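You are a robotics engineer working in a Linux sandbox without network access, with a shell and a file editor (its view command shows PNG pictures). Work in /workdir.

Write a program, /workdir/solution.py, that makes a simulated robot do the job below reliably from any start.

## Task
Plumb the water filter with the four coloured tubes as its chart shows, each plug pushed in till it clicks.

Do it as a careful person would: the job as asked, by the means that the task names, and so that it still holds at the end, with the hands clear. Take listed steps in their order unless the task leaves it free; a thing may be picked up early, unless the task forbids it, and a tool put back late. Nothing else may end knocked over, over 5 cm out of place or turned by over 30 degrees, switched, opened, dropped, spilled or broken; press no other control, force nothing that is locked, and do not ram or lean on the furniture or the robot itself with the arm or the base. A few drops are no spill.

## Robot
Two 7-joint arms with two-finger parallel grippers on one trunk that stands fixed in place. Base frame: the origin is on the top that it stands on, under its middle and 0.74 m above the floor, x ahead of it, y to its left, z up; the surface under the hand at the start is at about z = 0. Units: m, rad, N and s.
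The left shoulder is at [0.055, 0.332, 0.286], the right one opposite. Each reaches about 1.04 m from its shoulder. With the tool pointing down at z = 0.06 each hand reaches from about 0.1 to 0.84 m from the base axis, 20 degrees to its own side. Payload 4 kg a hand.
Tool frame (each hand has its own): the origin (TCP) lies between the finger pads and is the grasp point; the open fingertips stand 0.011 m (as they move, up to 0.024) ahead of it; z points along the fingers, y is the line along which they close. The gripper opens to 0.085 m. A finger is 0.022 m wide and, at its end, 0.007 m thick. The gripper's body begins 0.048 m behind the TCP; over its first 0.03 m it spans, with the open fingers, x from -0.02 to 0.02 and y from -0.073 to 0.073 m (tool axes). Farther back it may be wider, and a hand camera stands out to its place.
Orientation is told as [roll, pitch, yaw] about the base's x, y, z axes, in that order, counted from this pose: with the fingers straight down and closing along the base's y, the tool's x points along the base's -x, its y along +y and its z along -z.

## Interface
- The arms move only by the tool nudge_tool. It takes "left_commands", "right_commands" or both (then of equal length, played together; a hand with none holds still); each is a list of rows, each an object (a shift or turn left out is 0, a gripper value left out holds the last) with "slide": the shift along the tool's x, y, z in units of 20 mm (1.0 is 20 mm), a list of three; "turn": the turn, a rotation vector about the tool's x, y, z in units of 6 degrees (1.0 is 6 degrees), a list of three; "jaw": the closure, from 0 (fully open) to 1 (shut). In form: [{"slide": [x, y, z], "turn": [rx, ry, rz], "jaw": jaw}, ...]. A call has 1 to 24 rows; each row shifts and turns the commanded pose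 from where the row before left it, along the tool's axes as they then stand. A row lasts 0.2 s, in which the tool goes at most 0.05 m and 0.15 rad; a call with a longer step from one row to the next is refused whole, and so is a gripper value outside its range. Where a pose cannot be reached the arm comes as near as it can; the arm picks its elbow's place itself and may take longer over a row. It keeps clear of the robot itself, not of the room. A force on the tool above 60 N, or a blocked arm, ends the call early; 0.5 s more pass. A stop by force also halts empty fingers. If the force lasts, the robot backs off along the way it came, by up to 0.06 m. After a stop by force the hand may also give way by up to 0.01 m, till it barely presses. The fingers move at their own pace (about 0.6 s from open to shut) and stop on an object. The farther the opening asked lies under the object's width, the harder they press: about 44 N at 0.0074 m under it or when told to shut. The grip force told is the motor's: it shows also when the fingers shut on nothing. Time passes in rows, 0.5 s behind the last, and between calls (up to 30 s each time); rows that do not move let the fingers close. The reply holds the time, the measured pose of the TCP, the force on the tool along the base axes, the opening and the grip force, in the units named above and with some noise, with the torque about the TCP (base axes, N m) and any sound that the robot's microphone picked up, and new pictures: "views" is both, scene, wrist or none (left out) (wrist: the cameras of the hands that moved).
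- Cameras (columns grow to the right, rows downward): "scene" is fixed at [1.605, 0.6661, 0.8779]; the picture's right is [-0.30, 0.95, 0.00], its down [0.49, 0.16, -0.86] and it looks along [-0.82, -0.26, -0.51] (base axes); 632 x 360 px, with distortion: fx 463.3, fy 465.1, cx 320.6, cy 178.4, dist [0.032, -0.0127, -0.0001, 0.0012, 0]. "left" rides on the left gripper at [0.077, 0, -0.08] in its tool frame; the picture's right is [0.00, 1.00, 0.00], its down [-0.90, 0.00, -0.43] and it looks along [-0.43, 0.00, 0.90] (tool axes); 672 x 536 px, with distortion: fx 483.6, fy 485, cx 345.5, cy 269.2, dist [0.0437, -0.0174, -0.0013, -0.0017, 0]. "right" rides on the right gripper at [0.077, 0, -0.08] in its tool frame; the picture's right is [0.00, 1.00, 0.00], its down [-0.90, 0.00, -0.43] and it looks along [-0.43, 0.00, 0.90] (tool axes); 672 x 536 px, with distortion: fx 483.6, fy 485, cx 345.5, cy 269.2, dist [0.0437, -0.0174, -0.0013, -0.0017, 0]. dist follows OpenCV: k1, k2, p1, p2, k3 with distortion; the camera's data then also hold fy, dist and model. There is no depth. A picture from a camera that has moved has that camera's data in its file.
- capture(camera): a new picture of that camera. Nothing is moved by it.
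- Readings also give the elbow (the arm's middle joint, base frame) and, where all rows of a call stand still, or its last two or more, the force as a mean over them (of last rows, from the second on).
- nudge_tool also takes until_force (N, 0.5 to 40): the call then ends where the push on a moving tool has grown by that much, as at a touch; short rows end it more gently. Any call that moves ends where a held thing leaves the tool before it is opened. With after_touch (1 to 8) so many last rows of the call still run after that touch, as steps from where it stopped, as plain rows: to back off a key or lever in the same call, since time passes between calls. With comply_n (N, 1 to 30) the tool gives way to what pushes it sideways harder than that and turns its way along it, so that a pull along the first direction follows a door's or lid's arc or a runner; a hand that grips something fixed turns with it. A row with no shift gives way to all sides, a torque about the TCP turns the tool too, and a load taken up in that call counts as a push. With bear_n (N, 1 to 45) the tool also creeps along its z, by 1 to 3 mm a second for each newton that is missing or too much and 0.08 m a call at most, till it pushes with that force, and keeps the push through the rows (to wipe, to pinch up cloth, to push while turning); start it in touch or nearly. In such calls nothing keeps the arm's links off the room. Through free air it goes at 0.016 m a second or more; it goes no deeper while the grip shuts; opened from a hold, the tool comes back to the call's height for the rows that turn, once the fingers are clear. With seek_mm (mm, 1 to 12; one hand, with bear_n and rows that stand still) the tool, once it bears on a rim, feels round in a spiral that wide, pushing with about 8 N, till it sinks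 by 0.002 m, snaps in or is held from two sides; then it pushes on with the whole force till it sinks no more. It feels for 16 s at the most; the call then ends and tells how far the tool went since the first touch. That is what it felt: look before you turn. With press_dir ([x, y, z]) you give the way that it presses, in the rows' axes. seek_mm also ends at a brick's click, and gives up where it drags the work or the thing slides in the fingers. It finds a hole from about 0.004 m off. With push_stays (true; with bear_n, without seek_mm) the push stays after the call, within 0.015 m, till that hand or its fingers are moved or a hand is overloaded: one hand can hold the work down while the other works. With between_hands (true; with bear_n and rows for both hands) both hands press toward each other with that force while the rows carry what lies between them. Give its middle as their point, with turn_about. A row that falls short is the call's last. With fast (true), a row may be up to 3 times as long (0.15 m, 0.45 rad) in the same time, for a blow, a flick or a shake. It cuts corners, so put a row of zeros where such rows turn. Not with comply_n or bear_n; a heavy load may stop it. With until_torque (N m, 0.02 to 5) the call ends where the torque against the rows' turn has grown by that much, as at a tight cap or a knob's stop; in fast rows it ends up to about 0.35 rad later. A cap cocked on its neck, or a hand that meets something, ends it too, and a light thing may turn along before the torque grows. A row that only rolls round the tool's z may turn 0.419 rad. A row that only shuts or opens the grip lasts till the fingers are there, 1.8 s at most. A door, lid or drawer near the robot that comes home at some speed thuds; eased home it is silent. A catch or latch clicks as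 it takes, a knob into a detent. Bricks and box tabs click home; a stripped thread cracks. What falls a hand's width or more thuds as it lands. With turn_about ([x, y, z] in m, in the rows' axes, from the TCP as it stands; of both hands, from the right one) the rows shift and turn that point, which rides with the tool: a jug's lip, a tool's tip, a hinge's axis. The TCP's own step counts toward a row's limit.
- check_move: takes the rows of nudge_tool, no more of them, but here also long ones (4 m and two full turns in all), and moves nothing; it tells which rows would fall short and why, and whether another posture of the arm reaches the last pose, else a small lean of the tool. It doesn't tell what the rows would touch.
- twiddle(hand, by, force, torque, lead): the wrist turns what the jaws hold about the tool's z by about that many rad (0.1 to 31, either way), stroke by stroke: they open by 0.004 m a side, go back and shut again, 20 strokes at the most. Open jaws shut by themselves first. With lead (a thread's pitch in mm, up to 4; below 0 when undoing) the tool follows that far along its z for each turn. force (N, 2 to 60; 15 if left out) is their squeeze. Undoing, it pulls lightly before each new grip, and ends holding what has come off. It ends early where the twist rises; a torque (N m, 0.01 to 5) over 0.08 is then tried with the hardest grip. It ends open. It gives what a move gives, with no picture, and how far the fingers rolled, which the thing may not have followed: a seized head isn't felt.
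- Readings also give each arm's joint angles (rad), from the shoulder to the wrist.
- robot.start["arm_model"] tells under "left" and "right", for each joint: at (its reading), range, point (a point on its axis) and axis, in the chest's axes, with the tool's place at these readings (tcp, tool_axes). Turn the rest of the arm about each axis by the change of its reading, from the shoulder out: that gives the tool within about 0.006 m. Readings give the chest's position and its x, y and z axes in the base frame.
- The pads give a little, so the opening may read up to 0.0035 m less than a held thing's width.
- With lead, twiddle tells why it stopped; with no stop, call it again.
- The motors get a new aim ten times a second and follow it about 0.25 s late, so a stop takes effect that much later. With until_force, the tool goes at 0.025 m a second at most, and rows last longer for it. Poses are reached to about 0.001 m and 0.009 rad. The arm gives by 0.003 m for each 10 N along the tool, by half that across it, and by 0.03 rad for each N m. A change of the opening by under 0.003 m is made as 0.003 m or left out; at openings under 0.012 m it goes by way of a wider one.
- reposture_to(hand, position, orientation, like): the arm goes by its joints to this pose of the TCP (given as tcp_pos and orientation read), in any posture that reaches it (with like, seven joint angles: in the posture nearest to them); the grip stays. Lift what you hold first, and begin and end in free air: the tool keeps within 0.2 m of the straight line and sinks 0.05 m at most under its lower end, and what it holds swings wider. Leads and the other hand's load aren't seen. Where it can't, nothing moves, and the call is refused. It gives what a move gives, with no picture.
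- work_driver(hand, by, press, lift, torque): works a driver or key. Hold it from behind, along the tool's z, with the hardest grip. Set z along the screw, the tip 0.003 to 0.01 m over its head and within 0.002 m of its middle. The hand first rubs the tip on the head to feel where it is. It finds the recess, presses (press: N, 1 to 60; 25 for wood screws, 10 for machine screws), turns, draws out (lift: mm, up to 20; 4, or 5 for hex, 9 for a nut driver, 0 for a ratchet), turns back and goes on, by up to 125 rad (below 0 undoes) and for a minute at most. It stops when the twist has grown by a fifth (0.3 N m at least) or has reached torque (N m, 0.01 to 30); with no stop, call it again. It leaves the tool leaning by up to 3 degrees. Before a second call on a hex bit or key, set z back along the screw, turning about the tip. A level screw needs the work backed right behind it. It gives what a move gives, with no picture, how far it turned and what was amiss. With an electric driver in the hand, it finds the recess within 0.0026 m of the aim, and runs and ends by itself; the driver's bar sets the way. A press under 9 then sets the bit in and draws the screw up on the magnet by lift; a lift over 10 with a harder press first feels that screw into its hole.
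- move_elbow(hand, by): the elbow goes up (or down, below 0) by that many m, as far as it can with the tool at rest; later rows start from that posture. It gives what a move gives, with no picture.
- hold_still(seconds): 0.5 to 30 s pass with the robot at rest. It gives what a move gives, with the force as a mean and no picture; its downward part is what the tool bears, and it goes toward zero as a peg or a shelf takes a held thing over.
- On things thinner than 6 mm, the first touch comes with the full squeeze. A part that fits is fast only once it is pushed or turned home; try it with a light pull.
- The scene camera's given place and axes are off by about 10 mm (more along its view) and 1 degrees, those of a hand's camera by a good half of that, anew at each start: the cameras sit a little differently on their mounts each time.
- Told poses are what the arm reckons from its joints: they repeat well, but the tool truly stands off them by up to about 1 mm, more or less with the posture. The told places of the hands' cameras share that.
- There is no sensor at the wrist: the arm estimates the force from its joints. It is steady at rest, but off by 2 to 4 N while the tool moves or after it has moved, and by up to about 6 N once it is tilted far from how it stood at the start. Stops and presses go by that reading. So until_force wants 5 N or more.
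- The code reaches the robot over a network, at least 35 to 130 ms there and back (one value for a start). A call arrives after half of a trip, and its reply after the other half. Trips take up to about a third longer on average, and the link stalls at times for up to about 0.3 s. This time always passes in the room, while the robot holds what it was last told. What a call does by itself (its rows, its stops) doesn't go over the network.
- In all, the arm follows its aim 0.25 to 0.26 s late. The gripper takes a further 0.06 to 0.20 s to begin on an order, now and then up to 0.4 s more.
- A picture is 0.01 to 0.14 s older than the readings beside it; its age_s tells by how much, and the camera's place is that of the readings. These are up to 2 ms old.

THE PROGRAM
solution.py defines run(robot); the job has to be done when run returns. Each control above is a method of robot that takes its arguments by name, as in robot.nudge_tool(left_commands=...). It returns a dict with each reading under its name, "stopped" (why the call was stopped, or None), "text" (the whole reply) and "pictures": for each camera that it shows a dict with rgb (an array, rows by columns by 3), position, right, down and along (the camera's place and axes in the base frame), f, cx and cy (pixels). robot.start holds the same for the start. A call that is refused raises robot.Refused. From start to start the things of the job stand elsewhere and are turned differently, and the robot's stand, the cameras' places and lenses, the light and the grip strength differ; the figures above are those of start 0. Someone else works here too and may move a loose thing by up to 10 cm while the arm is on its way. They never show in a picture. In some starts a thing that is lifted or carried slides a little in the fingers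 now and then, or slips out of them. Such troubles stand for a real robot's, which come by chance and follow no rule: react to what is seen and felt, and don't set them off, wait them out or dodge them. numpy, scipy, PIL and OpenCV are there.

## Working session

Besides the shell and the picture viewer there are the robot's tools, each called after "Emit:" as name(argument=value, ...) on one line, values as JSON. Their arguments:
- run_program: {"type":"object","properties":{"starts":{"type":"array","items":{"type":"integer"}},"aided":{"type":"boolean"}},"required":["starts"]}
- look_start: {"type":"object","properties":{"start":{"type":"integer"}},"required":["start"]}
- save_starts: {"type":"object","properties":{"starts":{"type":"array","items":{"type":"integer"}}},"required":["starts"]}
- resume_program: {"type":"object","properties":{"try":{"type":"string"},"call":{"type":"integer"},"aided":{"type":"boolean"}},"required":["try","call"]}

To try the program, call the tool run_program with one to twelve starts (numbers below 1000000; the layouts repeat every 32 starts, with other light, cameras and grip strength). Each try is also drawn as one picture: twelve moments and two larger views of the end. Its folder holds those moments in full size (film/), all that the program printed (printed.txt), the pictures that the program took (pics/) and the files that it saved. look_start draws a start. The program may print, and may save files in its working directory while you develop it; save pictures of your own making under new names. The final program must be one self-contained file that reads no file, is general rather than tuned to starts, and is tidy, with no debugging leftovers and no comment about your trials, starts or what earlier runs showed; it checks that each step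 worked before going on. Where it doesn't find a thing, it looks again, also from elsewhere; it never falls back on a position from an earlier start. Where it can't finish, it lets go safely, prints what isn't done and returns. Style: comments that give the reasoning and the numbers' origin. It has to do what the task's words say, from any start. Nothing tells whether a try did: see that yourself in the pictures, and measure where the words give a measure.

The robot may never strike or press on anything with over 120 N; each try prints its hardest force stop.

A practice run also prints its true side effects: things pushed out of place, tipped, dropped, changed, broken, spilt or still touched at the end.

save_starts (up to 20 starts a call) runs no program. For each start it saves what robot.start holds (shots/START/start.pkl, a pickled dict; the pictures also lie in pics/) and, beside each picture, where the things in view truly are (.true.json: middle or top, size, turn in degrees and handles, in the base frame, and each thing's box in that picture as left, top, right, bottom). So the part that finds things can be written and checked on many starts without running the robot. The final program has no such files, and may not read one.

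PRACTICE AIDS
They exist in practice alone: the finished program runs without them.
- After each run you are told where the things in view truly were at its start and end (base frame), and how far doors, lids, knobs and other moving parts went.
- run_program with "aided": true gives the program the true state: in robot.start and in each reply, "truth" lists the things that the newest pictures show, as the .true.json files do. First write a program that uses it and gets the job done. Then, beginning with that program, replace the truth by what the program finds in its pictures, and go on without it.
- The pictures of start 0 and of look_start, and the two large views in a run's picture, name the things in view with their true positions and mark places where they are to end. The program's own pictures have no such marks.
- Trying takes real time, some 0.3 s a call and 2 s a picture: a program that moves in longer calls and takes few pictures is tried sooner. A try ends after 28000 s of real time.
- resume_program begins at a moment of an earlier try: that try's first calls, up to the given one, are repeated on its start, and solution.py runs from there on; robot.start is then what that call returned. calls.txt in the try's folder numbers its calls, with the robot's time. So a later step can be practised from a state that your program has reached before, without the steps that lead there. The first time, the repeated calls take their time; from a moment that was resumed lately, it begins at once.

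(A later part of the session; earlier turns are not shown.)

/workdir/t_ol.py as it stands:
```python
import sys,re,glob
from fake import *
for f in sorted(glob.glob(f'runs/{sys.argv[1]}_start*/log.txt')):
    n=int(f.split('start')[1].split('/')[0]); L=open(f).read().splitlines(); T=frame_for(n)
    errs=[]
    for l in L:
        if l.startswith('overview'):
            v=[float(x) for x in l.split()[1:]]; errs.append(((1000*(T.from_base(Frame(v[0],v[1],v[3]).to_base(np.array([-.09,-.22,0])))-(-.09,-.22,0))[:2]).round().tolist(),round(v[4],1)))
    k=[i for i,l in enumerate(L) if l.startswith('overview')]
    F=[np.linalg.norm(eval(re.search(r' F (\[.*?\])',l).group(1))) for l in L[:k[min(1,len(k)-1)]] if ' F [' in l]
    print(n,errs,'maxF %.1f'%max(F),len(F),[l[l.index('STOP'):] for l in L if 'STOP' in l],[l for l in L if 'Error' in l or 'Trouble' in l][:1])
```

Emit:
run_program(starts=[224,37,1015,91,1037,63,1023,18,1010,2])

```text
start 224: the program ran to its end; ended at 38 s after 22 calls; force stops 0; side effects: none; picture: runs/043_start224/film.png
truly, at the start (base frame, m): red tube middle [0.749, 0.393, 0.004]; red tube plug middle [0.63, 0.399, 0.008], turned 68.0 degrees; red tube plug middle [0.66, 0.473, 0.008], turned 68.0 degrees; yellow tube middle [0.542, 0.228, 0.004]; yellow tube plug middle [0.423, 0.246, 0.008], turned 61.0 degrees; yellow tube plug middle [0.462, 0.317, 0.008], turned 61.0 degrees; green tube middle [0.835, 0.465, 0.004]; green tube plug middle [0.721, 0.501, 0.008], turned 53.0 degrees; green tube plug middle [0.77, 0.565, 0.008], turned 53.0 degrees; blue tube middle [0.654, 0.282, 0.004]; blue tube plug middle [0.538, 0.31, 0.008], turned 57.0 degrees; blue tube plug middle [0.582, 0.377, 0.008],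 turned 57.0 degrees
truly, at the end (base frame, m): red tube middle [0.749, 0.393, 0.004]; red tube plug middle [0.63, 0.399, 0.008], turned 68.0 degrees; red tube plug middle [0.66, 0.473, 0.008], turned 68.0 degrees; yellow tube middle [0.542, 0.228, 0.004]; yellow tube plug middle [0.423, 0.246, 0.008], turned 61.0 degrees; yellow tube plug middle [0.462, 0.317, 0.008], turned 61.0 degrees; green tube middle [0.835, 0.465, 0.004]; green tube plug middle [0.721, 0.501, 0.008], turned 53.0 degrees; green tube plug middle [0.77, 0.565, 0.008], turned 53.0 degrees; blue tube middle [0.654, 0.282, 0.004]; blue tube plug middle [0.538, 0.31, 0.008], turned 57.0 degrees; blue tube plug middle [0.582, 0.377, 0.008], turned 57.0 degrees

start 37: the program ran to its end; ended at 42 s after 24 calls; force stops 0; side effects: none; picture: runs/043_start37/film.png
truly, at the start (base frame, m): red tube middle [0.725, 0.348, 0.004]; red tube plug middle [0.618, 0.401, 0.008], turned 44.0 degrees; red tube plug middle [0.675, 0.457, 0.008], turned 45.0 degrees; yellow tube middle [0.563, 0.141, 0.004]; yellow tube plug middle [0.46, 0.201, 0.008], turned 40.0 degrees; yellow tube plug middle [0.521, 0.252, 0.008], turned 40.0 degrees; green tube middle [0.837, 0.378, 0.004]; green tube plug middle [0.717, 0.388, 0.008], turned 66.0 degrees; green tube plug middle [0.752, 0.465, 0.008], turned 64.0 degrees; blue tube middle [0.574, 0.274, 0.004]; blue tube plug middle [0.493, 0.365, 0.008], turned 19.0 degrees; blue tube plug middle [0.569, 0.392, 0.008], turned 19.0 degrees
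truly, at the end (base frame, m): red tube middle [0.725, 0.348, 0.004]; red tube plug middle [0.618, 0.401, 0.008], turned 44.0 degrees; red tube plug middle [0.675, 0.457, 0.008], turned 45.0 degrees; yellow tube middle [0.563, 0.141, 0.004]; yellow tube plug middle [0.46, 0.201, 0.008], turned 40.0 degrees; yellow tube plug middle [0.521, 0.252, 0.008], turned 40.0 degrees; green tube middle [0.837, 0.378, 0.004]; green tube plug middle [0.717, 0.388, 0.008], turned 66.0 degrees; green tube plug middle [0.752, 0.465, 0.008], turned 64.0 degrees; blue tube middle [0.574, 0.274, 0.004]; blue tube plug middle [0.493, 0.365, 0.008], turned 19.0 degrees; blue tube plug middle [0.569, 0.392, 0.008], turned 19.0 degrees

start 1015: the program ran to its end; ended at 41 s after 24 calls; force stops 0; side effects: none; picture: runs/043_start1015/film.png
truly, at the start (base frame, m): red tube middle [0.721, 0.38, 0.006]; red tube plug middle [0.609, 0.416, 0.008], turned 52.0 degrees; red tube plug middle [0.649, 0.474, 0.008], turned 57.0 degrees; yellow tube middle [0.472, 0.195, 0.004]; yellow tube plug middle [0.392, 0.284, 0.008], turned 22.0 degrees; yellow tube plug middle [0.466, 0.314, 0.008], turned 22.0 degrees; green tube middle [0.766, 0.436, 0.006]; green tube plug middle [0.718, 0.551, 0.008], turned 7.0 degrees; green tube plug middle [0.802, 0.548, 0.008], turned 3.0 degrees; blue tube middle [0.677, 0.344, 0.006]; blue tube plug middle [0.57, 0.401, 0.008], turned 44.0 degrees; blue tube plug middle [0.631, 0.452, 0.008], turned 43.0 degrees
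truly, at the end (base frame, m): red tube middle [0.721, 0.38, 0.006]; red tube plug middle [0.609, 0.416, 0.008], turned 52.0 degrees; red tube plug middle [0.649, 0.474, 0.008], turned 57.0 degrees; yellow tube middle [0.472, 0.195, 0.004]; yellow tube plug middle [0.392, 0.284, 0.008], turned 22.0 degrees; yellow tube plug middle [0.466, 0.314, 0.008], turned 22.0 degrees; green tube middle [0.766, 0.436, 0.006]; green tube plug middle [0.718, 0.551, 0.008], turned 7.0 degrees; green tube plug middle [0.802, 0.548, 0.008], turned 3.0 degrees; blue tube middle [0.677, 0.344, 0.006]; blue tube plug middle [0.57, 0.401, 0.008], turned 44.0 degrees; blue tube plug middle [0.631, 0.452, 0.008], turned 43.0 degrees

start 91: the program ran to its end; ended at 64 s after 37 calls; force stops 0; side effects: none; picture: runs/043_start91/film.png
truly, at the start (base frame, m): red tube middle [0.721, 0.398, 0.004]; red tube plug middle [0.61, 0.442, 0.008], turned 49.0 degrees; red tube plug middle [0.663, 0.502, 0.008], turned 49.0 degrees; yellow tube middle [0.65, 0.219, 0.005]; yellow tube plug middle [0.528, 0.245, 0.008], turned 57.0 degrees; yellow tube plug middle [0.594, 0.331, 0.008], turned 46.0 degrees; green tube middle [0.775, 0.49, 0.004]; green tube plug middle [0.669, 0.545, 0.008], turned 43.0 degrees; green tube plug middle [0.727, 0.6, 0.008], turned 43.0 degrees; blue tube middle [0.603, 0.329, 0.004]; blue tube plug middle [0.486, 0.353, 0.008], turned 58.0 degrees; blue tube plug middle [0.527, 0.422, 0.008], turned 59.0 degrees
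truly, at the end (base frame, m): red tube middle [0.721, 0.398, 0.004]; red tube plug middle [0.61, 0.442, 0.008], turned 49.0 degrees; red tube plug middle [0.663, 0.502, 0.008], turned 49.0 degrees; yellow tube middle [0.65, 0.219, 0.005]; yellow tube plug middle [0.528, 0.245, 0.008], turned 57.0 degrees; yellow tube plug middle [0.594, 0.331, 0.008], turned 46.0 degrees; green tube middle [0.775, 0.49, 0.004]; green tube plug middle [0.669, 0.545, 0.008], turned 43.0 degrees; green tube plug middle [0.727, 0.6, 0.008], turned 43.0 degrees; blue tube middle [0.603, 0.329, 0.004]; blue tube plug middle [0.486, 0.353, 0.008], turned 58.0 degrees; blue tube plug middle [0.527, 0.422, 0.008], turned 59.0 degrees

start 1037: the program ran to its end; ended at 60 s after 37 calls; force stops 0; side effects: none; picture: runs/043_start1037/film.png
truly, at the start (base frame, m): red tube middle [0.683, 0.365, 0.004]; red tube plug middle [0.588, 0.438, 0.008], turned 33.0 degrees; red tube plug middle [0.655, 0.481, 0.008], turned 33.0 degrees; yellow tube middle [0.607, 0.202, 0.006]; yellow tube plug middle [0.519, 0.277, 0.008], turned 30.0 degrees; yellow tube plug middle [0.566, 0.312, 0.008], turned 39.0 degrees; green tube middle [0.76, 0.466, 0.004]; green tube plug middle [0.671, 0.546, 0.008], turned 29.0 degrees; green tube plug middle [0.741, 0.584, 0.008], turned 29.0 degrees; blue tube middle [0.521, 0.266, 0.004]; blue tube plug middle [0.437, 0.352, 0.008], turned 25.0 degrees; blue tube plug middle [0.51, 0.386, 0.008], turned 25.0 degrees
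truly, at the end (base frame, m): red tube middle [0.683, 0.365, 0.004]; red tube plug middle [0.588, 0.438, 0.008], turned 33.0 degrees; red tube plug middle [0.655, 0.481, 0.008], turned 33.0 degrees; yellow tube middle [0.607, 0.202, 0.006]; yellow tube plug middle [0.519, 0.277, 0.008], turned 30.0 degrees; yellow tube plug middle [0.566, 0.312, 0.008], turned 39.0 degrees; green tube middle [0.76, 0.466, 0.004]; green tube plug middle [0.671, 0.546, 0.008], turned 29.0 degrees; green tube plug middle [0.741, 0.584, 0.008], turned 29.0 degrees; blue tube middle [0.521, 0.266, 0.004]; blue tube plug middle [0.437, 0.352, 0.008], turned 25.0 degrees; blue tube plug middle [0.51, 0.386, 0.008], turned 25.0 degrees

start 63: the program ran to its end; ended at 59 s after 34 calls; force stops 0; side effects: none; picture: runs/043_start63/film.png
truly, at the start (base frame, m): red tube middle [0.701, 0.425, 0.004]; red tube plug middle [0.582, 0.438, 0.008], turned 65.0 degrees; red tube plug middle [0.617, 0.51, 0.008], turned 65.0 degrees; yellow tube middle [0.557, 0.194, 0.005]; yellow tube plug middle [0.484, 0.29, 0.008], turned 17.0 degrees; yellow tube plug middle [0.574, 0.316, 0.008], turned 11.0 degrees; green tube middle [0.871, 0.492, 0.004]; green tube plug middle [0.754, 0.466, 0.008], turned 83.0 degrees; green tube plug middle [0.764, 0.545, 0.008], turned 83.0 degrees; blue tube middle [0.587, 0.303, 0.004]; blue tube plug middle [0.483, 0.362, 0.008], turned 41.0 degrees; blue tube plug middle [0.543, 0.415, 0.008], turned 41.0 degrees
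truly, at the end (base frame, m): red tube middle [0.701, 0.425, 0.004]; red tube plug middle [0.582, 0.438, 0.008], turned 65.0 degrees; red tube plug middle [0.617, 0.51, 0.008], turned 65.0 degrees; yellow tube middle [0.557, 0.194, 0.005]; yellow tube plug middle [0.484, 0.29, 0.008], turned 17.0 degrees; yellow tube plug middle [0.574, 0.316, 0.008], turned 11.0 degrees; green tube middle [0.871, 0.492, 0.004]; green tube plug middle [0.754, 0.466, 0.008], turned 83.0 degrees; green tube plug middle [0.764, 0.545, 0.008], turned 83.0 degrees; blue tube middle [0.587, 0.303, 0.004]; blue tube plug middle [0.483, 0.362, 0.008], turned 41.0 degrees; blue tube plug middle [0.543, 0.415, 0.008], turned 41.0 degrees

start 1023: the program ran to its end; ended at 48 s after 28 calls; force stops 0; side effects: none; picture: runs/043_start1023/film.png
truly, at the start (base frame, m): red tube middle [0.701, 0.425, 0.004]; red tube plug middle [0.582, 0.437, 0.008], turned 65.0 degrees; red tube plug middle [0.617, 0.51, 0.008], turned 65.0 degrees; yellow tube middle [0.557, 0.194, 0.005]; yellow tube plug middle [0.484, 0.29, 0.008], turned 17.0 degrees; yellow tube plug middle [0.574, 0.316, 0.008], turned 11.0 degrees; green tube middle [0.871, 0.491, 0.004]; green tube plug middle [0.754, 0.466, 0.008], turned 83.0 degrees; green tube plug middle [0.764, 0.545, 0.008], turned 83.0 degrees; blue tube middle [0.587, 0.303, 0.004]; blue tube plug middle [0.483, 0.362, 0.008], turned 41.0 degrees; blue tube plug middle [0.543, 0.415, 0.008], turned 41.0 degrees
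truly, at the end (base frame, m): red tube middle [0.701, 0.425, 0.004]; red tube plug middle [0.582, 0.437, 0.008], turned 65.0 degrees; red tube plug middle [0.617, 0.51, 0.008], turned 65.0 degrees; yellow tube middle [0.557, 0.194, 0.005]; yellow tube plug middle [0.484, 0.29, 0.008], turned 17.0 degrees; yellow tube plug middle [0.574, 0.316, 0.008], turned 11.0 degrees; green tube middle [0.871, 0.491, 0.004]; green tube plug middle [0.754, 0.466, 0.008], turned 83.0 degrees; green tube plug middle [0.764, 0.545, 0.008], turned 83.0 degrees; blue tube middle [0.587, 0.303, 0.004]; blue tube plug middle [0.483, 0.362, 0.008], turned 41.0 degrees; blue tube plug middle [0.543, 0.415, 0.008], turned 41.0 degrees

start 18: the program ran to its end; ended at 55 s after 31 calls; force stops 0; side effects: none; picture: runs/043_start18/film.png
truly, at the start (base frame, m): red tube middle [0.672, 0.414, 0.004]; red tube plug middle [0.557, 0.447, 0.008], turned 54.0 degrees; red tube plug middle [0.604, 0.512, 0.008], turned 54.0 degrees; yellow tube middle [0.516, 0.145, 0.004]; yellow tube plug middle [0.429, 0.228, 0.008], turned 27.0 degrees; yellow tube plug middle [0.501, 0.264, 0.008], turned 27.0 degrees; green tube middle [0.786, 0.471, 0.004]; green tube plug middle [0.708, 0.562, 0.008], turned 21.0 degrees; green tube plug middle [0.782, 0.591, 0.008], turned 21.0 degrees; blue tube middle [0.702, 0.346, 0.006]; blue tube plug middle [0.592, 0.39, 0.008], turned 48.0 degrees; blue tube plug middle [0.642, 0.45, 0.008], turned 49.0 degrees
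truly, at the end (base frame, m): red tube middle [0.672, 0.414, 0.004]; red tube plug middle [0.557, 0.447, 0.008], turned 54.0 degrees; red tube plug middle [0.604, 0.512, 0.008], turned 54.0 degrees; yellow tube middle [0.516, 0.145, 0.004]; yellow tube plug middle [0.429, 0.228, 0.008], turned 27.0 degrees; yellow tube plug middle [0.501, 0.264, 0.008], turned 27.0 degrees; green tube middle [0.786, 0.471, 0.004]; green tube plug middle [0.708, 0.562, 0.008], turned 21.0 degrees; green tube plug middle [0.782, 0.591, 0.008], turned 21.0 degrees; blue tube middle [0.702, 0.346, 0.006]; blue tube plug middle [0.592, 0.39, 0.008], turned 48.0 degrees; blue tube plug middle [0.642, 0.45, 0.008], turned 49.0 degrees

start 1010: the program ran to its end; ended at 57 s after 31 calls; force stops 0; side effects: none; picture: runs/043_start1010/film.png
truly, at the start (base frame, m): red tube middle [0.672, 0.414, 0.004]; red tube plug middle [0.557, 0.447, 0.008], turned 54.0 degrees; red tube plug middle [0.604, 0.512, 0.008], turned 54.0 degrees; yellow tube middle [0.516, 0.145, 0.004]; yellow tube plug middle [0.429, 0.228, 0.008], turned 27.0 degrees; yellow tube plug middle [0.501, 0.264, 0.008], turned 27.0 degrees; green tube middle [0.786, 0.471, 0.004]; green tube plug middle [0.708, 0.562, 0.008], turned 21.0 degrees; green tube plug middle [0.782, 0.591, 0.008], turned 21.0 degrees; blue tube middle [0.702, 0.346, 0.006]; blue tube plug middle [0.592, 0.39, 0.008], turned 48.0 degrees; blue tube plug middle [0.642, 0.45, 0.008], turned 49.0 degrees
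truly, at the end (base frame, m): red tube middle [0.672, 0.414, 0.004]; red tube plug middle [0.557, 0.447, 0.008], turned 54.0 degrees; red tube plug middle [0.604, 0.512, 0.008], turned 54.0 degrees; yellow tube middle [0.516, 0.145, 0.004]; yellow tube plug middle [0.429, 0.228, 0.008], turned 27.0 degrees; yellow tube plug middle [0.501, 0.264, 0.008], turned 27.0 degrees; green tube middle [0.786, 0.471, 0.004]; green tube plug middle [0.708, 0.562, 0.008], turned 21.0 degrees; green tube plug middle [0.782, 0.591, 0.008], turned 21.0 degrees; blue tube middle [0.702, 0.346, 0.006]; blue tube plug middle [0.592, 0.39, 0.008], turned 48.0 degrees; blue tube plug middle [0.642, 0.45, 0.008], turned 49.0 degrees

start 2: the program ran to its end; ended at 52 s after 31 calls; force stops 0; side effects: none; picture: runs/043_start2/film.png
truly, at the start (base frame, m): red tube middle [0.716, 0.403, 0.004]; red tube plug middle [0.604, 0.424, 0.008], turned 66.0 degrees; red tube plug middle [0.637, 0.497, 0.008], turned 66.0 degrees; yellow tube middle [0.579, 0.168, 0.004]; yellow tube plug middle [0.467, 0.211, 0.008], turned 49.0 degrees; yellow tube plug middle [0.52, 0.272, 0.008], turned 49.0 degrees; green tube middle [0.827, 0.421, 0.004]; green tube plug middle [0.718, 0.47, 0.008], turned 46.0 degrees; green tube plug middle [0.773, 0.528, 0.008], turned 46.0 degrees; blue tube middle [0.569, 0.299, 0.004]; blue tube plug middle [0.461, 0.35, 0.008], turned 45.0 degrees; blue tube plug middle [0.517, 0.407, 0.008], turned 45.0 degrees
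truly, at the end (base frame, m): red tube middle [0.716, 0.403, 0.004]; red tube plug middle [0.604, 0.424, 0.008], turned 66.0 degrees; red tube plug middle [0.637, 0.497, 0.008], turned 66.0 degrees; yellow tube middle [0.579, 0.168, 0.004]; yellow tube plug middle [0.467, 0.211, 0.008], turned 49.0 degrees; yellow tube plug middle [0.52, 0.272, 0.008], turned 49.0 degrees; green tube middle [0.827, 0.421, 0.004]; green tube plug middle [0.718, 0.47, 0.008], turned 46.0 degrees; green tube plug middle [0.773, 0.528, 0.008], turned 46.0 degrees; blue tube middle [0.569, 0.299, 0.004]; blue tube plug middle [0.461, 0.35, 0.008], turned 45.0 degrees; blue tube plug middle [0.517, 0.407, 0.008], turned 45.0 degrees
```

```bash
cd /workdir && python t_ol.py 043; cat final.sh; wc -l src/*.py
```

```text
1010 [([2.0, -6.0], 14.7), ([11.0, -9.0], 9.5)] maxF 2.9 28 [] []
1015 [([1.0, 5.0], 13.0), ([8.0, -11.0], 10.1)] maxF 4.1 21 [] []
1023 [([0.0, -1.0], 14.8), ([4.0, 0.0], 9.5)] maxF 3.7 25 [] []
1037 [([1.0, -1.0], 14.8), ([10.0, -8.0], 9.5)] maxF 4.7 34 [] []
18 [([-4.0, 9.0], 14.8), ([-3.0, -3.0], 9.8)] maxF 2.4 28 [] []
2 [([-1.0, 6.0], 14.4), ([-0.0, -7.0], 10.0)] maxF 3.3 28 [] []
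224 [([6.0, -16.0], 14.4), ([-2.0, 5.0], 11.0)] maxF 3.8 19 [] []
37 [([-5.0, 17.0], 13.9), ([11.0, -1.0], 9.7)] maxF 2.3 21 [] []
63 [([4.0, 8.0], 14.7), ([10.0, -5.0], 9.8)] maxF 3.8 31 [] []
91 [([-10.0, 13.0], 14.5), ([4.0, 11.0], 9.6)] maxF 3.9 34 [] []
#!/bin/bash
cd /workdir; cat src/[a-y]_*.py | grep -vE '^\s*log\(' | sed 's/QhullError) as trouble:/QhullError):/' > solution.py
  130 src/a_head.py
   65 src/b_locate.py
   81 src/c_sockets.py
  277 src/d_plugs.py
  337 src/e_arm.py
  133 src/f_start.py
  405 src/g_hand.py
  283 src/h_job.py
   56 src/z_try.py
 1767 total
```

```bash
cd /workdir && cat src/a_head.py src/b_locate.py
```

```text
"""Plumb the water filter: find it, read its chart, and plug in the four tubes with one hand.

The filter is found roughly in the scene picture, then measured with the camera of the nearer hand.
After that the work goes in rounds. Each begins with a fresh look at the table, which shows what the
last one achieved and where the tubes lie now, and then does one thing: it plugs in a loose plug,
draws a covered one into the open, or presses one home that has not clicked.

Nearly everything is reckoned in the filter's frame: the origin lies on the table under the middle
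of the face with the sockets, x points out of that face, y along it to a viewer's right, z up.
Lengths are in metres. The sizes of the filter and the plugs were measured in hand-camera pictures.
"""
import contextlib
import functools
import itertools

import cv2
import numpy as np
from scipy.optimize import least_squares
from scipy.spatial import ConvexHull, QhullError, cKDTree
from scipy.spatial.transform import Rotation

X, Y, Z = np.eye(3)
COLOURS = ("red", "yellow", "green", "blue")

# The filter: eight sockets in a row, each a dark disc round a hole, and above them the chart,
# which draws that row to a smaller scale as eight black dots with a coloured line under each.
SOCKET_Y = np.array([-0.215, -0.146, -0.094, -0.026, 0.026, 0.094, 0.146, 0.215])
SOCKETS = np.c_[np.zeros(8), SOCKET_Y, np.full(8, 0.040)]
DISC_RADIUS = 0.011
CHART_X = -0.091
DOTS = np.c_[np.full(8, CHART_X), 0.813 * SOCKET_Y, np.full(8, 0.414)]


# ---------------------------------------------------------------- geometry and cameras

def turn(vector):
    """The rotation matrix of a rotation vector."""
    return cv2.Rodrigues(np.asarray(vector, float))[0]


def turn_vector(matrix):
    return Rotation.from_matrix(matrix).as_rotvec()


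def unit(vector):
    return vector / np.linalg.norm(vector)


def over(values, limit):
    return np.maximum(values - limit, 0.0)


def ramp(values, low, high):
    return np.clip((values - low) / (high - low), 0, 1)


class Frame:
    """An upright frame that stands on the table, given by its place and yaw in the base frame."""

    def __init__(self, x=0.0, y=0.0, yaw=0.0):
        self.numbers = np.array([x, y, yaw])
        self.origin = np.array([x, y, 0.0])
        self.axes = turn(yaw * Z)

    def from_base(self, points):
        return (np.asarray(points) - self.origin) @ self.axes

    def to_base(self, points):
        return np.asarray(points) @ self.axes.T + self.origin


class View:
    """A picture and its camera in a frame. mount is how the camera truly sits, as a shift and a
    rotation vector in the camera's own axes."""

    def __init__(self, picture, frame=Frame(), mount=np.zeros(6)):
        self.picture = picture
        self.rgb = picture["rgb"]
        told = Rotation.from_matrix(np.array([picture[k] for k in ("right", "down", "along")]).T).as_matrix()
        self.position = frame.from_base(picture["position"] + told @ mount[:3])
        self.axes = frame.axes.T @ told @ turn(mount[3:])
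        self.focal = np.array([picture["f"], picture.get("fy", picture["f"])])
        self.centre = np.array([picture["cx"], picture["cy"]])
        self.dist = np.array(picture.get("dist", np.zeros(5)), float)
        self.blind = np.zeros(self.rgb.shape[:2], np.uint8)

    def project(self, points):
        """Pixels of points (any shape, x y z last); those behind or far beside the camera land outside."""
        local = (points - self.position) @ self.axes
        depth = np.maximum(local[..., 2], 1e-4)
        x, y = np.clip(local[..., 0] / depth, -1.5, 1.5), np.clip(local[..., 1] / depth, -1.5, 1.5)
        k1, k2, p1, p2, k3 = self.dist
        r2 = np.minimum(x * x + y * y, 2.0)
        gain = 1 + r2 * (k1 + r2 * (k2 + r2 * k3))
        u = x * gain + 2 * p1 * x * y + p2 * (r2 + 2 * x * x)
        v = y * gain + p1 * (r2 + 2 * y * y) + 2 * p2 * x * y
        return np.stack([u, v], -1) * self.focal + self.centre

    def ray(self, pixel):
        flat = cv2.undistortPoints(((np.asarray(pixel, float) - self.centre) / self.focal).reshape(1, 1, 2),
                                   np.eye(3), self.dist).ravel()
        return self.axes @ np.r_[flat, 1.0]

    def sample(self, image, points):
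        """What an image of the picture's size holds where these points appear; NaN beside it."""
        return read_pixels(image, self.project(points))

    def cover(self, corners):
        """Marks the part of the picture that a solid hides."""
        cv2.fillConvexPoly(self.blind, cv2.convexHull(self.project(corners).astype(np.int32)), 1)

    def tints(self):
        return tint_maps(self)


def read_pixels(image, pixels):
    """Bilinear look-up at pixels of any shape."""
    flat = pixels.reshape(-1, 2).astype(np.float32)
    count, row = len(flat), 1024          # remap takes no side over 32767, so fold the list into rows
    flat = np.pad(flat, ((0, row - count % row), (0, 0))).reshape(-1, row, 2)
    values = cv2.remap(image, flat, None, cv2.INTER_LINEAR, borderValue=(np.nan,) * 4)
    return values.reshape((-1,) + image.shape[2:])[:count].reshape(pixels.shape[:-1] + image.shape[2:])


def log_colour(rgb, blur):
    """Log RGB: light and colour cast then only add a constant. The 10 keeps dark noise down."""
    return np.log(cv2.GaussianBlur(rgb.astype(np.float32), (0, 0), blur) + 10)


# ---------------------------------------------------------------- finding the filter roughly

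# Coloured patches as (middle, ways to white next to it, log colour against that white, weight).
LABELS = [((-0.017, y, 0.152), [(0, 0, 0.055), (0, 0, -0.045)], colour, 2.0) for y, colour in
          ((-0.12, (-1.0, -1.0, -1.0)), (0.0, (-0.12, -0.5, -1.2)), (0.12, (-1.0, -0.25, -0.25)))]
SWATCHES = [((CHART_X, -0.177, z), [(0, -0.026, 0)], colour, 1.0) for z, colour in
            ((0.323, (-0.2, -1.6, -1.6)), (0.299, (0.0, -0.15, -1.8)),
             (0.275, (-1.6, -0.4, -1.1)), (0.251, (-1.6, -0.85, 0.0)))]
SPOTS = ([(s, [(0, 0.02, 0), (0, -0.02, 0), (0, 0, 0.017)], (-1.0, -1.0, -1.0), 0.7) for s in SOCKETS]
         + [(d, [(0, 0.014, 0), (0, -0.014, 0)], (-1.0, -1.0, -1.0), 0.4) for d in DOTS])


def patch_score(view, image, poses, patches):
    """How well the patches show at each pose (x, y, z, yaw) of the filter. A hidden patch only
    fails to add its share, so an arm in front of the filter does no harm."""
    cos, sin = np.cos(poses[:, 3]), np.sin(poses[:, 3])

    def colour_at(p):
        placed = poses[:, :3] + np.c_[cos * p[0] - sin * p[1], sin * p[0] + cos * p[1], np.full(len(poses), p[2])]
        return view.sample(image, placed)

    shade_counts_half = np.eye(3) - 0.5 / 3
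    total = 0
    for middle, ways, colour, weight in patches:
        expected = shade_counts_half @ colour
        inner = colour_at(middle)
        shares = []
        for way in ways:
            seen = np.nan_to_num(inner - colour_at(np.add(middle, way))) @ shade_counts_half
            size = np.linalg.norm(seen, axis=1) + 1e-6
            strength = np.tanh(2.5 * size / np.linalg.norm(expected))
            shares.append(strength * np.clip((seen @ unit(expected) / size - 0.6) / 0.35, 0, 1))
        total = total + weight * np.min(shares, axis=0)
    facing = (view.position[0] - poses[:, 0]) * cos + (view.position[1] - poses[:, 1]) * sin > 0.05
    return total * facing


def refine_place(view, image, pose):
    """A shrinking random search round a pose of the filter; gives the best pose and its score."""
    random = np.random.default_rng(0)
    for spread, count in ((1.0, 5000), (0.4, 1500), (0.15, 500)):
        trials = np.vstack([pose, pose + spread * random.normal(size=(count, 4)) * (0.015, 0.015, 0.012, 0.1)])
        scores = patch_score(view, image, trials, LABELS + SWATCHES + SPOTS)
        pose = trials[scores.argmax()]
    return pose, scores.max()


def locate_filter(picture):
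    """The filter's frame to a few centimetres, or None. A grid over everything within reach is tried
    on the big labels, then its best places are refined on all marks. The height is left free by
    3 cm, since a camera's axes may be a degree off. Half of the marks' weight must show."""
    view = View(picture)
    grid = np.stack(np.meshgrid(np.arange(0.1, 1.0, 0.02), np.arange(-0.9, 0.9, 0.02), (-0.025, 0, 0.025),
                                np.radians(np.arange(0, 360, 8))), -1).reshape(-1, 4)
    scores = patch_score(view, log_colour(view.rgb, 1.5), grid, LABELS)
    image = log_colour(view.rgb, 0.7)
    found = []
    for _ in range(25):
        pose = grid[scores.argmax()]
        scores[np.abs((grid - pose) / (0.035, 0.035, 0.03, 0.2)).max(axis=1) < 1] = 0
        found.append(refine_place(view, image, pose))
    pose, score = max(found, key=lambda f: f[1])
    return Frame(*pose[[0, 1, 3]]) if score > 9.5 else None
```

```bash
cd /workdir && cat src/c_sockets.py src/d_plugs.py
```

```text
# ---------------------------------------------------------------- sockets and calibration

def rim_pixels(view, shade, socket, reach, least):
    """Pixels on the rim of a socket's disc, sought within reach of where it should be; None unless
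    that share (least) of the rim shows. shade is the picture's log brightness."""
    angles = np.linspace(0, 2 * np.pi, 60, endpoint=False)
    spokes = np.outer(np.cos(angles), Y) + np.outer(np.sin(angles), Z)
    steps = np.arange(-reach, reach + 1e-6, 0.0007)
    centres = socket + np.array([y * Y + z * Z for y in steps for z in steps])
    inner, outer = (view.sample(shade, centres[:, None] + (DISC_RADIUS + d) * spokes) for d in (-0.0013, 0.0013))
    centre = centres[np.clip(np.nan_to_num(outer - inner), 0, 0.4).sum(axis=1).argmax()]

    radii = DISC_RADIUS + np.linspace(-0.0025, 0.0025, 51)
    profile = np.exp(np.nan_to_num(view.sample(shade, centre + radii[:, None, None] * spokes)))
    dark, light = profile[:8].mean(axis=0), profile[-8:].mean(axis=0)
    # The rim lies where the brightness is half way from the disc's to the face's.
    rim = radii[-1] - 0.005 * np.clip((profile - dark) / np.maximum(light - dark, 1e-3), 0, 1).mean(axis=0)
    good = (light > 1.3 * dark) & (dark > 5) & (np.abs(rim - DISC_RADIUS) < 0.0012)
    if good.mean() < least:
        return None
    terms = np.c_[spokes[:, 1:], np.ones(len(angles))]
    circle = least_squares(lambda c: (terms @ c - rim)[good], (0, 0, DISC_RADIUS), loss="cauchy", f_scale=0.0002).x
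    good &= np.abs(terms @ circle - rim) < 0.0005
    return view.project(centre + rim[good, None] * spokes[good]) if good.mean() >= least else None


def find_rims(view, reach, least):
    """The rims in a view as (socket number, rays in the camera's axes) for each socket that shows."""
    shade = np.log(cv2.GaussianBlur(view.rgb.astype(np.float32).mean(axis=2), (0, 0), 0.6) + 2)
    rims = []
    for number, socket in enumerate(SOCKETS):
        pixels = rim_pixels(view, shade, socket, reach, least)
        if pixels is not None:
            rims.append((number, np.array([view.ray(p) for p in pixels]) @ view.axes))
    return rims


def rim_errors(position, axes, rims):
    """By how many mm the rays miss their rims on the face."""
    errors = []
    for number, rays in rims:
        rays = rays @ axes.T
        hits = position - rays * (position[0] / rays[:, :1])
        errors.append(1000 * (np.linalg.norm(hits - SOCKETS[number], axis=1) - DISC_RADIUS))
    return np.concatenate(errors)


def socket_shift(view):
    """Where the sockets are in a view against where they should be: the arm stands off its reckoning
    by up to a millimetre, and differently in each posture."""
    rims = find_rims(view, 0.003, 0.4)
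    if not rims:
        return np.zeros(3)
    return least_squares(lambda s: np.r_[0.5 * rim_errors(view.position - s / 1000, view.axes, rims), s],
                         np.zeros(3)).x / 1000


def finger_column(view, point):
    """The picture's column about which the fingers are symmetric, in the rows of a point between them."""
    column, row = view.project(point).astype(int)
    slopes = np.diff(log_colour(view.rgb, 1.0)[row - 12:row + 12].mean(axis=2), axis=1)
    mirrored = sum(np.convolve(slope, slope) for slope in slopes)[2 * column - 120:2 * column + 120]
    return column - 60 + (mirrored.argmin() + 1) / 2


def calibrate(sightings, frame):
    """The filter's frame, the camera's mount and the typical miss (mm) that explain sightings from
    several sides: (picture, rims, a point between the fingers in the base frame, its column).
    The mount is held near nought by its stated scatter: 6 mm, more along the view, and 0.6 degrees."""
    def errors(numbers):
        placed, mount = Frame(*numbers[:3]), numbers[3:]
        parts = [mount / (0.006, 0.006, 0.012, 0.01, 0.01, 0.01)]
        for picture, rims, point, column in sightings:
            view = View(picture, placed, mount)
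            # The points of one rim err together, so that they count as a few only.
            parts.append(0.5 * rim_errors(view.position, view.axes, rims))
            parts.append(view.project(placed.from_base(point))[:1] - column)
        return np.concatenate(parts)

    fit = least_squares(errors, np.r_[frame.numbers, np.zeros(6)], x_scale=0.01, loss="soft_l1", f_scale=0.5)
    return Frame(*fit.x[:3]), fit.x[3:], 2 * np.median(np.abs(fit.fun))


# ---------------------------------------------------------------- plugs in pictures

# A plug along its axis, from the middle of its eight-sided body: (from, to, radius there, radius there).
BODY = (-0.012, 0.012, 0.00866, 0.00866)
COLLAR = (-0.020, -0.012, 0.005, 0.006)
TUBE_END = (-0.028, -0.020, 0.003, 0.003)
TIP, STEM_RADIUS = 0.029, 0.00315       # the white stem
LYING = 0.008                           # the axis' height on the table: half the body's 16 mm across flats
FACING = turn(np.pi * Z)                # the axes of a plug that points at the face
TABLE = np.mgrid[0.01:0.27:0.005, -0.28:0.34:0.005, 0:1].reshape(3, -1).T


def tint_maps(view):
    """How surely each pixel shows each tube's colour, and how surely white; NaN behind the fingers.
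    Log colour ratios are taken against the table's, which cancels light and cast; each ramp is
    centred half way from the table to its colour."""
    image = log_colour(view.rgb, 0.8)
    image[view.blind > 0] = np.nan
    table = view.sample(image, TABLE)
    image -= np.nanmedian(table if np.isfinite(table).sum() > 100 else image.reshape(-1, 3), axis=0)
    redder, less_blue = image[..., 0] - image[..., 1], image[..., 1] - image[..., 2]
    yellower = less_blue - 1.5 * redder + 0.3 * image.mean(axis=2)
    colours = np.dstack([ramp(redder, 0.2, 0.5),
                         ramp(yellower, 0.25, 0.55) * ramp(redder, -0.42, -0.25),
                         ramp(-redder, 0.25, 0.5) * ramp(less_blue - redder, 0.15, 0.45),
                         ramp(-less_blue, 0.45, 0.7)])
    return colours, ramp(-redder - less_blue, 0.2, 0.35) * (1 - colours.max(axis=2))


def own_and_others(view, colour):
    """Where a tube's colour shows, and where other tubes do, which may hide it."""
    colours = view.tints[0]
    return np.ascontiguousarray(colours[..., colour]), np.delete(colours, colour, axis=2).max(axis=2)


def mean_seen(samples):
    """The mean over the views (the first axis) that see each place."""
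    return np.nansum(samples, axis=0) / np.maximum(np.isfinite(samples).sum(axis=0), 1)


class Plug:
    """A plug: the number of its colour, the middle of its body, and axes with x toward its tip."""

    def __init__(self, colour, middle, axes, match=0.0):
        self.colour, self.middle, self.axes, self.match = colour, middle, axes, match

    def at(self, local):
        return self.middle + np.asarray(local) @ self.axes.T

    @property
    def yaw(self):
        """The hand's yaw that goes with the plug; nought when it points at the face."""
        return np.arctan2(-self.axes[1, 0], -self.axes[0, 0])


def axes_along(way):
    """Axes with x along a way and y level."""
    across = unit(np.cross(Z, way))
    return np.c_[unit(way), across, np.cross(unit(way), across)]


def spots(along, across):
    """Points on a plug, from millimetres along its axis and to both sides of it."""
    return np.array([(a, side * b, 0) for a in along for b in across for side in (1, -1)]) / 1000


def match_plugs(views, colour, places):
    """The level plugs of a colour that show at some places, best match first. A plug is a wide patch
    of colour with its tube behind it and its stem ahead; what another tube hides counts half."""
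    headings = np.array([turn(a * Z) for a in np.radians(np.arange(0, 360, 7.5))])
    own, others = zip(*[own_and_others(view, colour) for view in views])
    shown = [a + 0.5 * b for a, b in zip(own, others)]
    stem = [view.tints[1] + 0.5 * b for view, b in zip(views, others)]

    def share(images, pattern):
        points = places[:, None, None] + pattern @ headings.transpose(0, 2, 1)
        return mean_seen([view.sample(image, points) for view, image in zip(views, images)]).mean(axis=-1)

    beside = np.vstack([spots((18, 23), (0, 5)), spots((-20, -26), (8,)), spots((-8, 8), (12,))])
    match = (0.4 * share(shown, spots((-10, -5, 0, 5, 10), (2, 6.5)))
             + 0.25 * share(shown, spots((-16, -22, -28), (1,)))
             + 0.35 * share(stem, spots((19, 22, 25), (1,))) - 0.5 * share(own, beside))
    # One view alone tells no height; then the table is the likeliest.
    match -= 0.5 * np.abs(places[:, 2:] - LYING)
    found = []
    while match.size and match.max() > 0.55:
        place, heading = np.unravel_index(match.argmax(), match.shape)
        found.append(Plug(colour, places[place], headings[heading], match.max()))
        match[np.linalg.norm((places - places[place]) * (1, 1, 0.5), axis=1) < 0.015] = 0
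    return found


def outside(view, plug, part, pixels):
    """By how many pixels these lie outside the outline of a part of a plug."""
    angles = (np.arange(8) + 0.5) * np.pi / 4 if part is BODY else np.arange(16) * np.pi / 8
    corners = np.vstack([np.c_[np.full(len(angles), end), radius * np.cos(angles), radius * np.sin(angles)]
                         for end, radius in zip(part[:2], part[2:])])
    sides = ConvexHull(view.project(plug.at(corners)), qhull_options="QJ").equations
    return (pixels @ sides[:, :2].T + sides[:, 2]).max(axis=1)


def outline_band(view, plug, soft):
    """The pixels round a plug's outline, on a grid of 0.6 mm: how much of its colour each shows, how
    far it counts, and the blur in pixels. soft is that blur in mm."""
    scale = view.focal[0] / np.linalg.norm(plug.middle - view.position) / 1000
    blur = soft * scale + 1
    pixels = view.project(plug.middle) + scale * np.mgrid[-30:30:0.6, -30:30:0.6].reshape(2, -1).T
    edge = np.minimum(outside(view, plug, BODY, pixels), outside(view, plug, COLLAR, pixels))
    # Where the tube leaves the plug its course is unknown, so only a short piece of it counts.
    onward = outside(view, plug, (-0.05, -0.03, 0.005, 0.004), pixels)
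    pixels = pixels[(np.abs(edge) < 2 * blur + scale) & ((onward > 0) | (edge < 0))]
    own, others = own_and_others(view, plug.colour)
    seen = read_pixels(cv2.GaussianBlur(np.nan_to_num(own), (0, 0), blur / 2.5), pixels)
    return pixels, np.nan_to_num(seen), np.nan_to_num(1 - read_pixels(others, pixels)), blur


def fit_plug(views, guess, shift, spin):
    """Lays the plug's outline over its colour in some views. shift (m) and spin (rad) are how far it may
    be from the guess along and about the guess's axes. A seventh number widens the outline by some
    pixels, as colours bleed. The match is the share of the outline that fits in the worst view."""
    def placed(numbers):
        return Plug(guess.colour, guess.at(numbers[:3] * shift), guess.axes @ turn(numbers[3:6] * spin))

    def misfits(numbers):
        plug = placed(numbers)
        for view, (pixels, seen, weight, blur) in zip(views, bands):
            edge = np.min([outside(view, plug, part, pixels) for part in (BODY, COLLAR, TUBE_END)], axis=0)
            yield weight * (ramp(0.5 * numbers[6] - edge, -blur, blur) - seen)

    def errors(numbers):
        # Neighbouring pixels err together: the 0.6 makes a whole outline count as four edges good to 0.3 mm.
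        misfit = np.concatenate(list(misfits(numbers)))
        return np.r_[0.6 * misfit / (1 + (misfit / 0.4) ** 2) ** 0.25, numbers]

    numbers = np.zeros(7)
    for soft in (1.5, 0.4):
        bands = [outline_band(view, placed(numbers), soft) for view in views]
        numbers = least_squares(errors, numbers, ftol=1e-3, max_nfev=20).x
    plug = placed(numbers)
    plug.match = min((np.mean(np.abs(misfit[band[2] > 0.5]) < 0.4) for misfit, band in zip(misfits(numbers), bands)
                      if np.sum(band[2] > 0.5) > 300), default=0.0)
    return plug


def plug_edges():
    """Short pieces (both ends) of a plug's edges that show from behind and above, between the fingers."""
    def corner(along, radius, degrees):
        return np.array([along, radius * np.cos(np.radians(degrees)), radius * np.sin(np.radians(degrees))])

    back, front, radius = BODY[:3]
    edges = [(corner(front, radius, a), corner(front, radius, a + 45)) for a in (22.5, 67.5, 112.5)]
    edges += [(corner(back, radius, a), corner(back, radius, a + 45)) for a in (22.5, 67.5, 112.5, 202.5, 292.5)]
    edges += [(corner(back, radius, a), corner(front, radius, a)) for a in (67.5, 112.5)]
    edges += [(corner(TIP, STEM_RADIUS, a), corner(TIP, STEM_RADIUS, a + 30)) for a in (45, 75, 105)]
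    return np.array([(a + share * (b - a), a + (share + 0.01) * (b - a))
                     for a, b in edges for share in np.arange(0.15, 0.9, 0.14)])


def fit_edges(view, guess, shift, spin):
    """Like fit_plug, for a plug in the hand: the fingers hide its outline there, but its facets show.
    A shrinking random search lays their edges on steps of colour; the match is the mean step."""
    image = log_colour(view.rgb, 0.9)
    pieces = plug_edges()
    along = np.diff(view.project(guess.at(pieces)), axis=1)[:, 0]
    across = 1.3 * along[:, ::-1] * (1, -1) / np.linalg.norm(along, axis=1, keepdims=True)
    random, best = np.random.default_rng(0), np.zeros(6)
    for spread, count in ((1.0, 4000), (0.4, 1200), (0.15, 600), (0.06, 300)):
        trials = np.vstack([best, best + spread * random.normal(size=(count, 6))])
        turned = pieces[:, 0] @ Rotation.from_rotvec(trials[:, 3:] * spin).as_matrix().transpose(0, 2, 1)
        pixels = view.project(guess.at(turned + trials[:, None, :3] * shift))
        steps = np.linalg.norm(read_pixels(image, pixels + across) - read_pixels(image, pixels - across), axis=2)
        scores = np.sqrt(np.nan_to_num(steps)).mean(axis=1) - 0.004 * (trials ** 2).sum(axis=1)
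        best = trials[scores.argmax()]
    return Plug(guess.colour, guess.at(best[:3] * shift), guess.axes @ turn(best[3:] * spin), scores.max())


# ---------------------------------------------------------------- the tubes in space

CELL = np.array([0.0015, 0.0015, 0.003])
HOME = 0.0105                           # how far before the face the middle of a plug is once it has clicked


def plug_at_socket(colour, socket, out=0.0):
    return Plug(colour, SOCKETS[socket] + (HOME + out) * X, FACING)


class Scene:
    """The tubes before the face as a cloud of coloured points: of a grid over the table, those points
    stay that show a tube in every view that sees them, and mostly the same one."""

    def __init__(self, views):
        self.views = []
        self.stems = np.empty((0, 3))     # they are white, so that they have to be added plug by plug
        self.points = np.mgrid[0.002:0.34:CELL[0], -0.40:0.36:CELL[1], 0.002:0.066:CELL[2]].reshape(3, -1).T
        self.add(*views)

    def add(self, *views):
        for view in views:
            self.views.append(view)
            self.points = self.points[~(view.sample(view.tints[0].max(axis=2), self.points) < 0.5)]
        seen = np.array([view.sample(view.tints[0], self.points) for view in self.views])
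        shares = mean_seen(seen)
        # What only one view sees is taken to lie on the table; else things beside the filter would show here.
        kept = (shares.max(axis=1) > 0.55) & ((np.isfinite(seen[..., 0]).sum(axis=0) > 1) | (self.points[:, 2] < 0.015))
        self.points, self.colours = self.points[kept], shares[kept].argmax(axis=1)

    def add_stem(self, plug):
        """Fills a plug's stem with points, which reach as high over it as the cloud does over a tube."""
        stem = np.mgrid[BODY[1]:TIP:0.002, -0.003:0.0031:0.002, -0.003:0.006:0.002].reshape(3, -1).T
        self.stems = np.vstack([self.stems, plug.at(stem)])

    def cloud(self, colour):
        return cKDTree(self.points[self.colours == colour])

    def shows_in(self, socket, colours, unseen):
        """Whether these colours cover the place of a plug in a socket, however deep that is in.
        unseen is the answer if no view shows that place."""
        body = SOCKETS[socket] + spots((14, 17, 20), (2, 5))
        seen = np.array([view.sample(view.tints[0], body)[:, colours].max(axis=1) for view in self.views])
        return mean_seen(seen).mean() > 0.6 if np.isfinite(seen).any(axis=0).all() else unseen

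    def rough_plugs(self, colour, plugged):
        """The plugs of a colour but for those in some sockets, best match first. A plug's body fills
        a ball of 8 mm, which a tube does by half at most."""
        cloud = self.cloud(colour)
        filled = cloud.query_ball_point(cloud.data, 0.008, return_length=True) * CELL.prod() / (4.19 * 0.008 ** 3)
        places = cloud.data[(filled > 0.6) & (cloud.data[:, 2] < 0.055)]
        for socket in plugged:
            places = places[np.linalg.norm((places - SOCKETS[socket]) * (0.6, 1, 0.7), axis=1) > 0.025]
        return match_plugs(self.views, colour, places[::len(places) // 1500 + 1])

    def views_of(self, plug):
        """The two views nearest to a plug among those that show it."""
        corners = plug.at(spots((-20, 12), (8,)))
        shown = [view for view in self.views if np.isfinite(view.sample(view.tints[1], corners)).all()]
        return sorted(shown, key=lambda view: np.linalg.norm(view.position - plug.middle))[:2]

    def trace(self, plug):
        """Places on a plug's tube, 6 mm apart and told like plugs, as far as it can be followed. Where
        another tube hides it, it is taken to go straight on."""
        cloud = self.cloud(plug.colour)
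        path, way, hidden = [plug.at(COLLAR[0] * X)], -plug.axes[:, 0], 0
        while hidden < 5 and len(path) < 70:
            ahead = path[-1] + 0.006 * way
            near = cloud.data[cloud.query_ball_point(ahead, 0.007)]
            hidden = hidden + 1 if len(near) < 8 else 0
            if not hidden:
                off = near.mean(axis=0) - ahead
                ahead += off - (off @ way) * way
            way = unit(way + unit(ahead - path[-1]) * (1, 1, 0.5))
            path.append(ahead)
        path = path[:len(path) - hidden]
        return [Plug(plug.colour, here, axes_along(before - after))
                for before, here, after in zip(path, path[2:], path[4:])]

    def under(self, plug, colour):
        """The numbers of the places on a plug's half of its tube where the top of the cloud has another colour."""
        columns = cKDTree(self.points[:, :2])
        numbers = []
        for number, place in enumerate(self.trace(plug)[:36]):
            column = sorted(columns.query_ball_point(place.middle[:2], 0.003), key=lambda n: -self.points[n, 2])
            if np.sum(self.colours[column[:12]] == colour) > 8:
                numbers.append(number)
        return numbers

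    def depth_in(self, colour, places):
        """How deep some places lie in the loop of a tube, seen from above."""
        sides = ConvexHull(self.cloud(colour).data[:, :2]).equations
        return -(places[..., :2] @ sides[:, :2].T + sides[:, 2]).max(axis=-1)

    def cuts(self, colour, places, goal):
        """How deep the straight ways from some places to a goal cut into the loop of a tube."""
        return self.depth_in(colour, goal + np.linspace(0, 1, 15)[:, None, None] * (places - goal)).max(axis=0)
```

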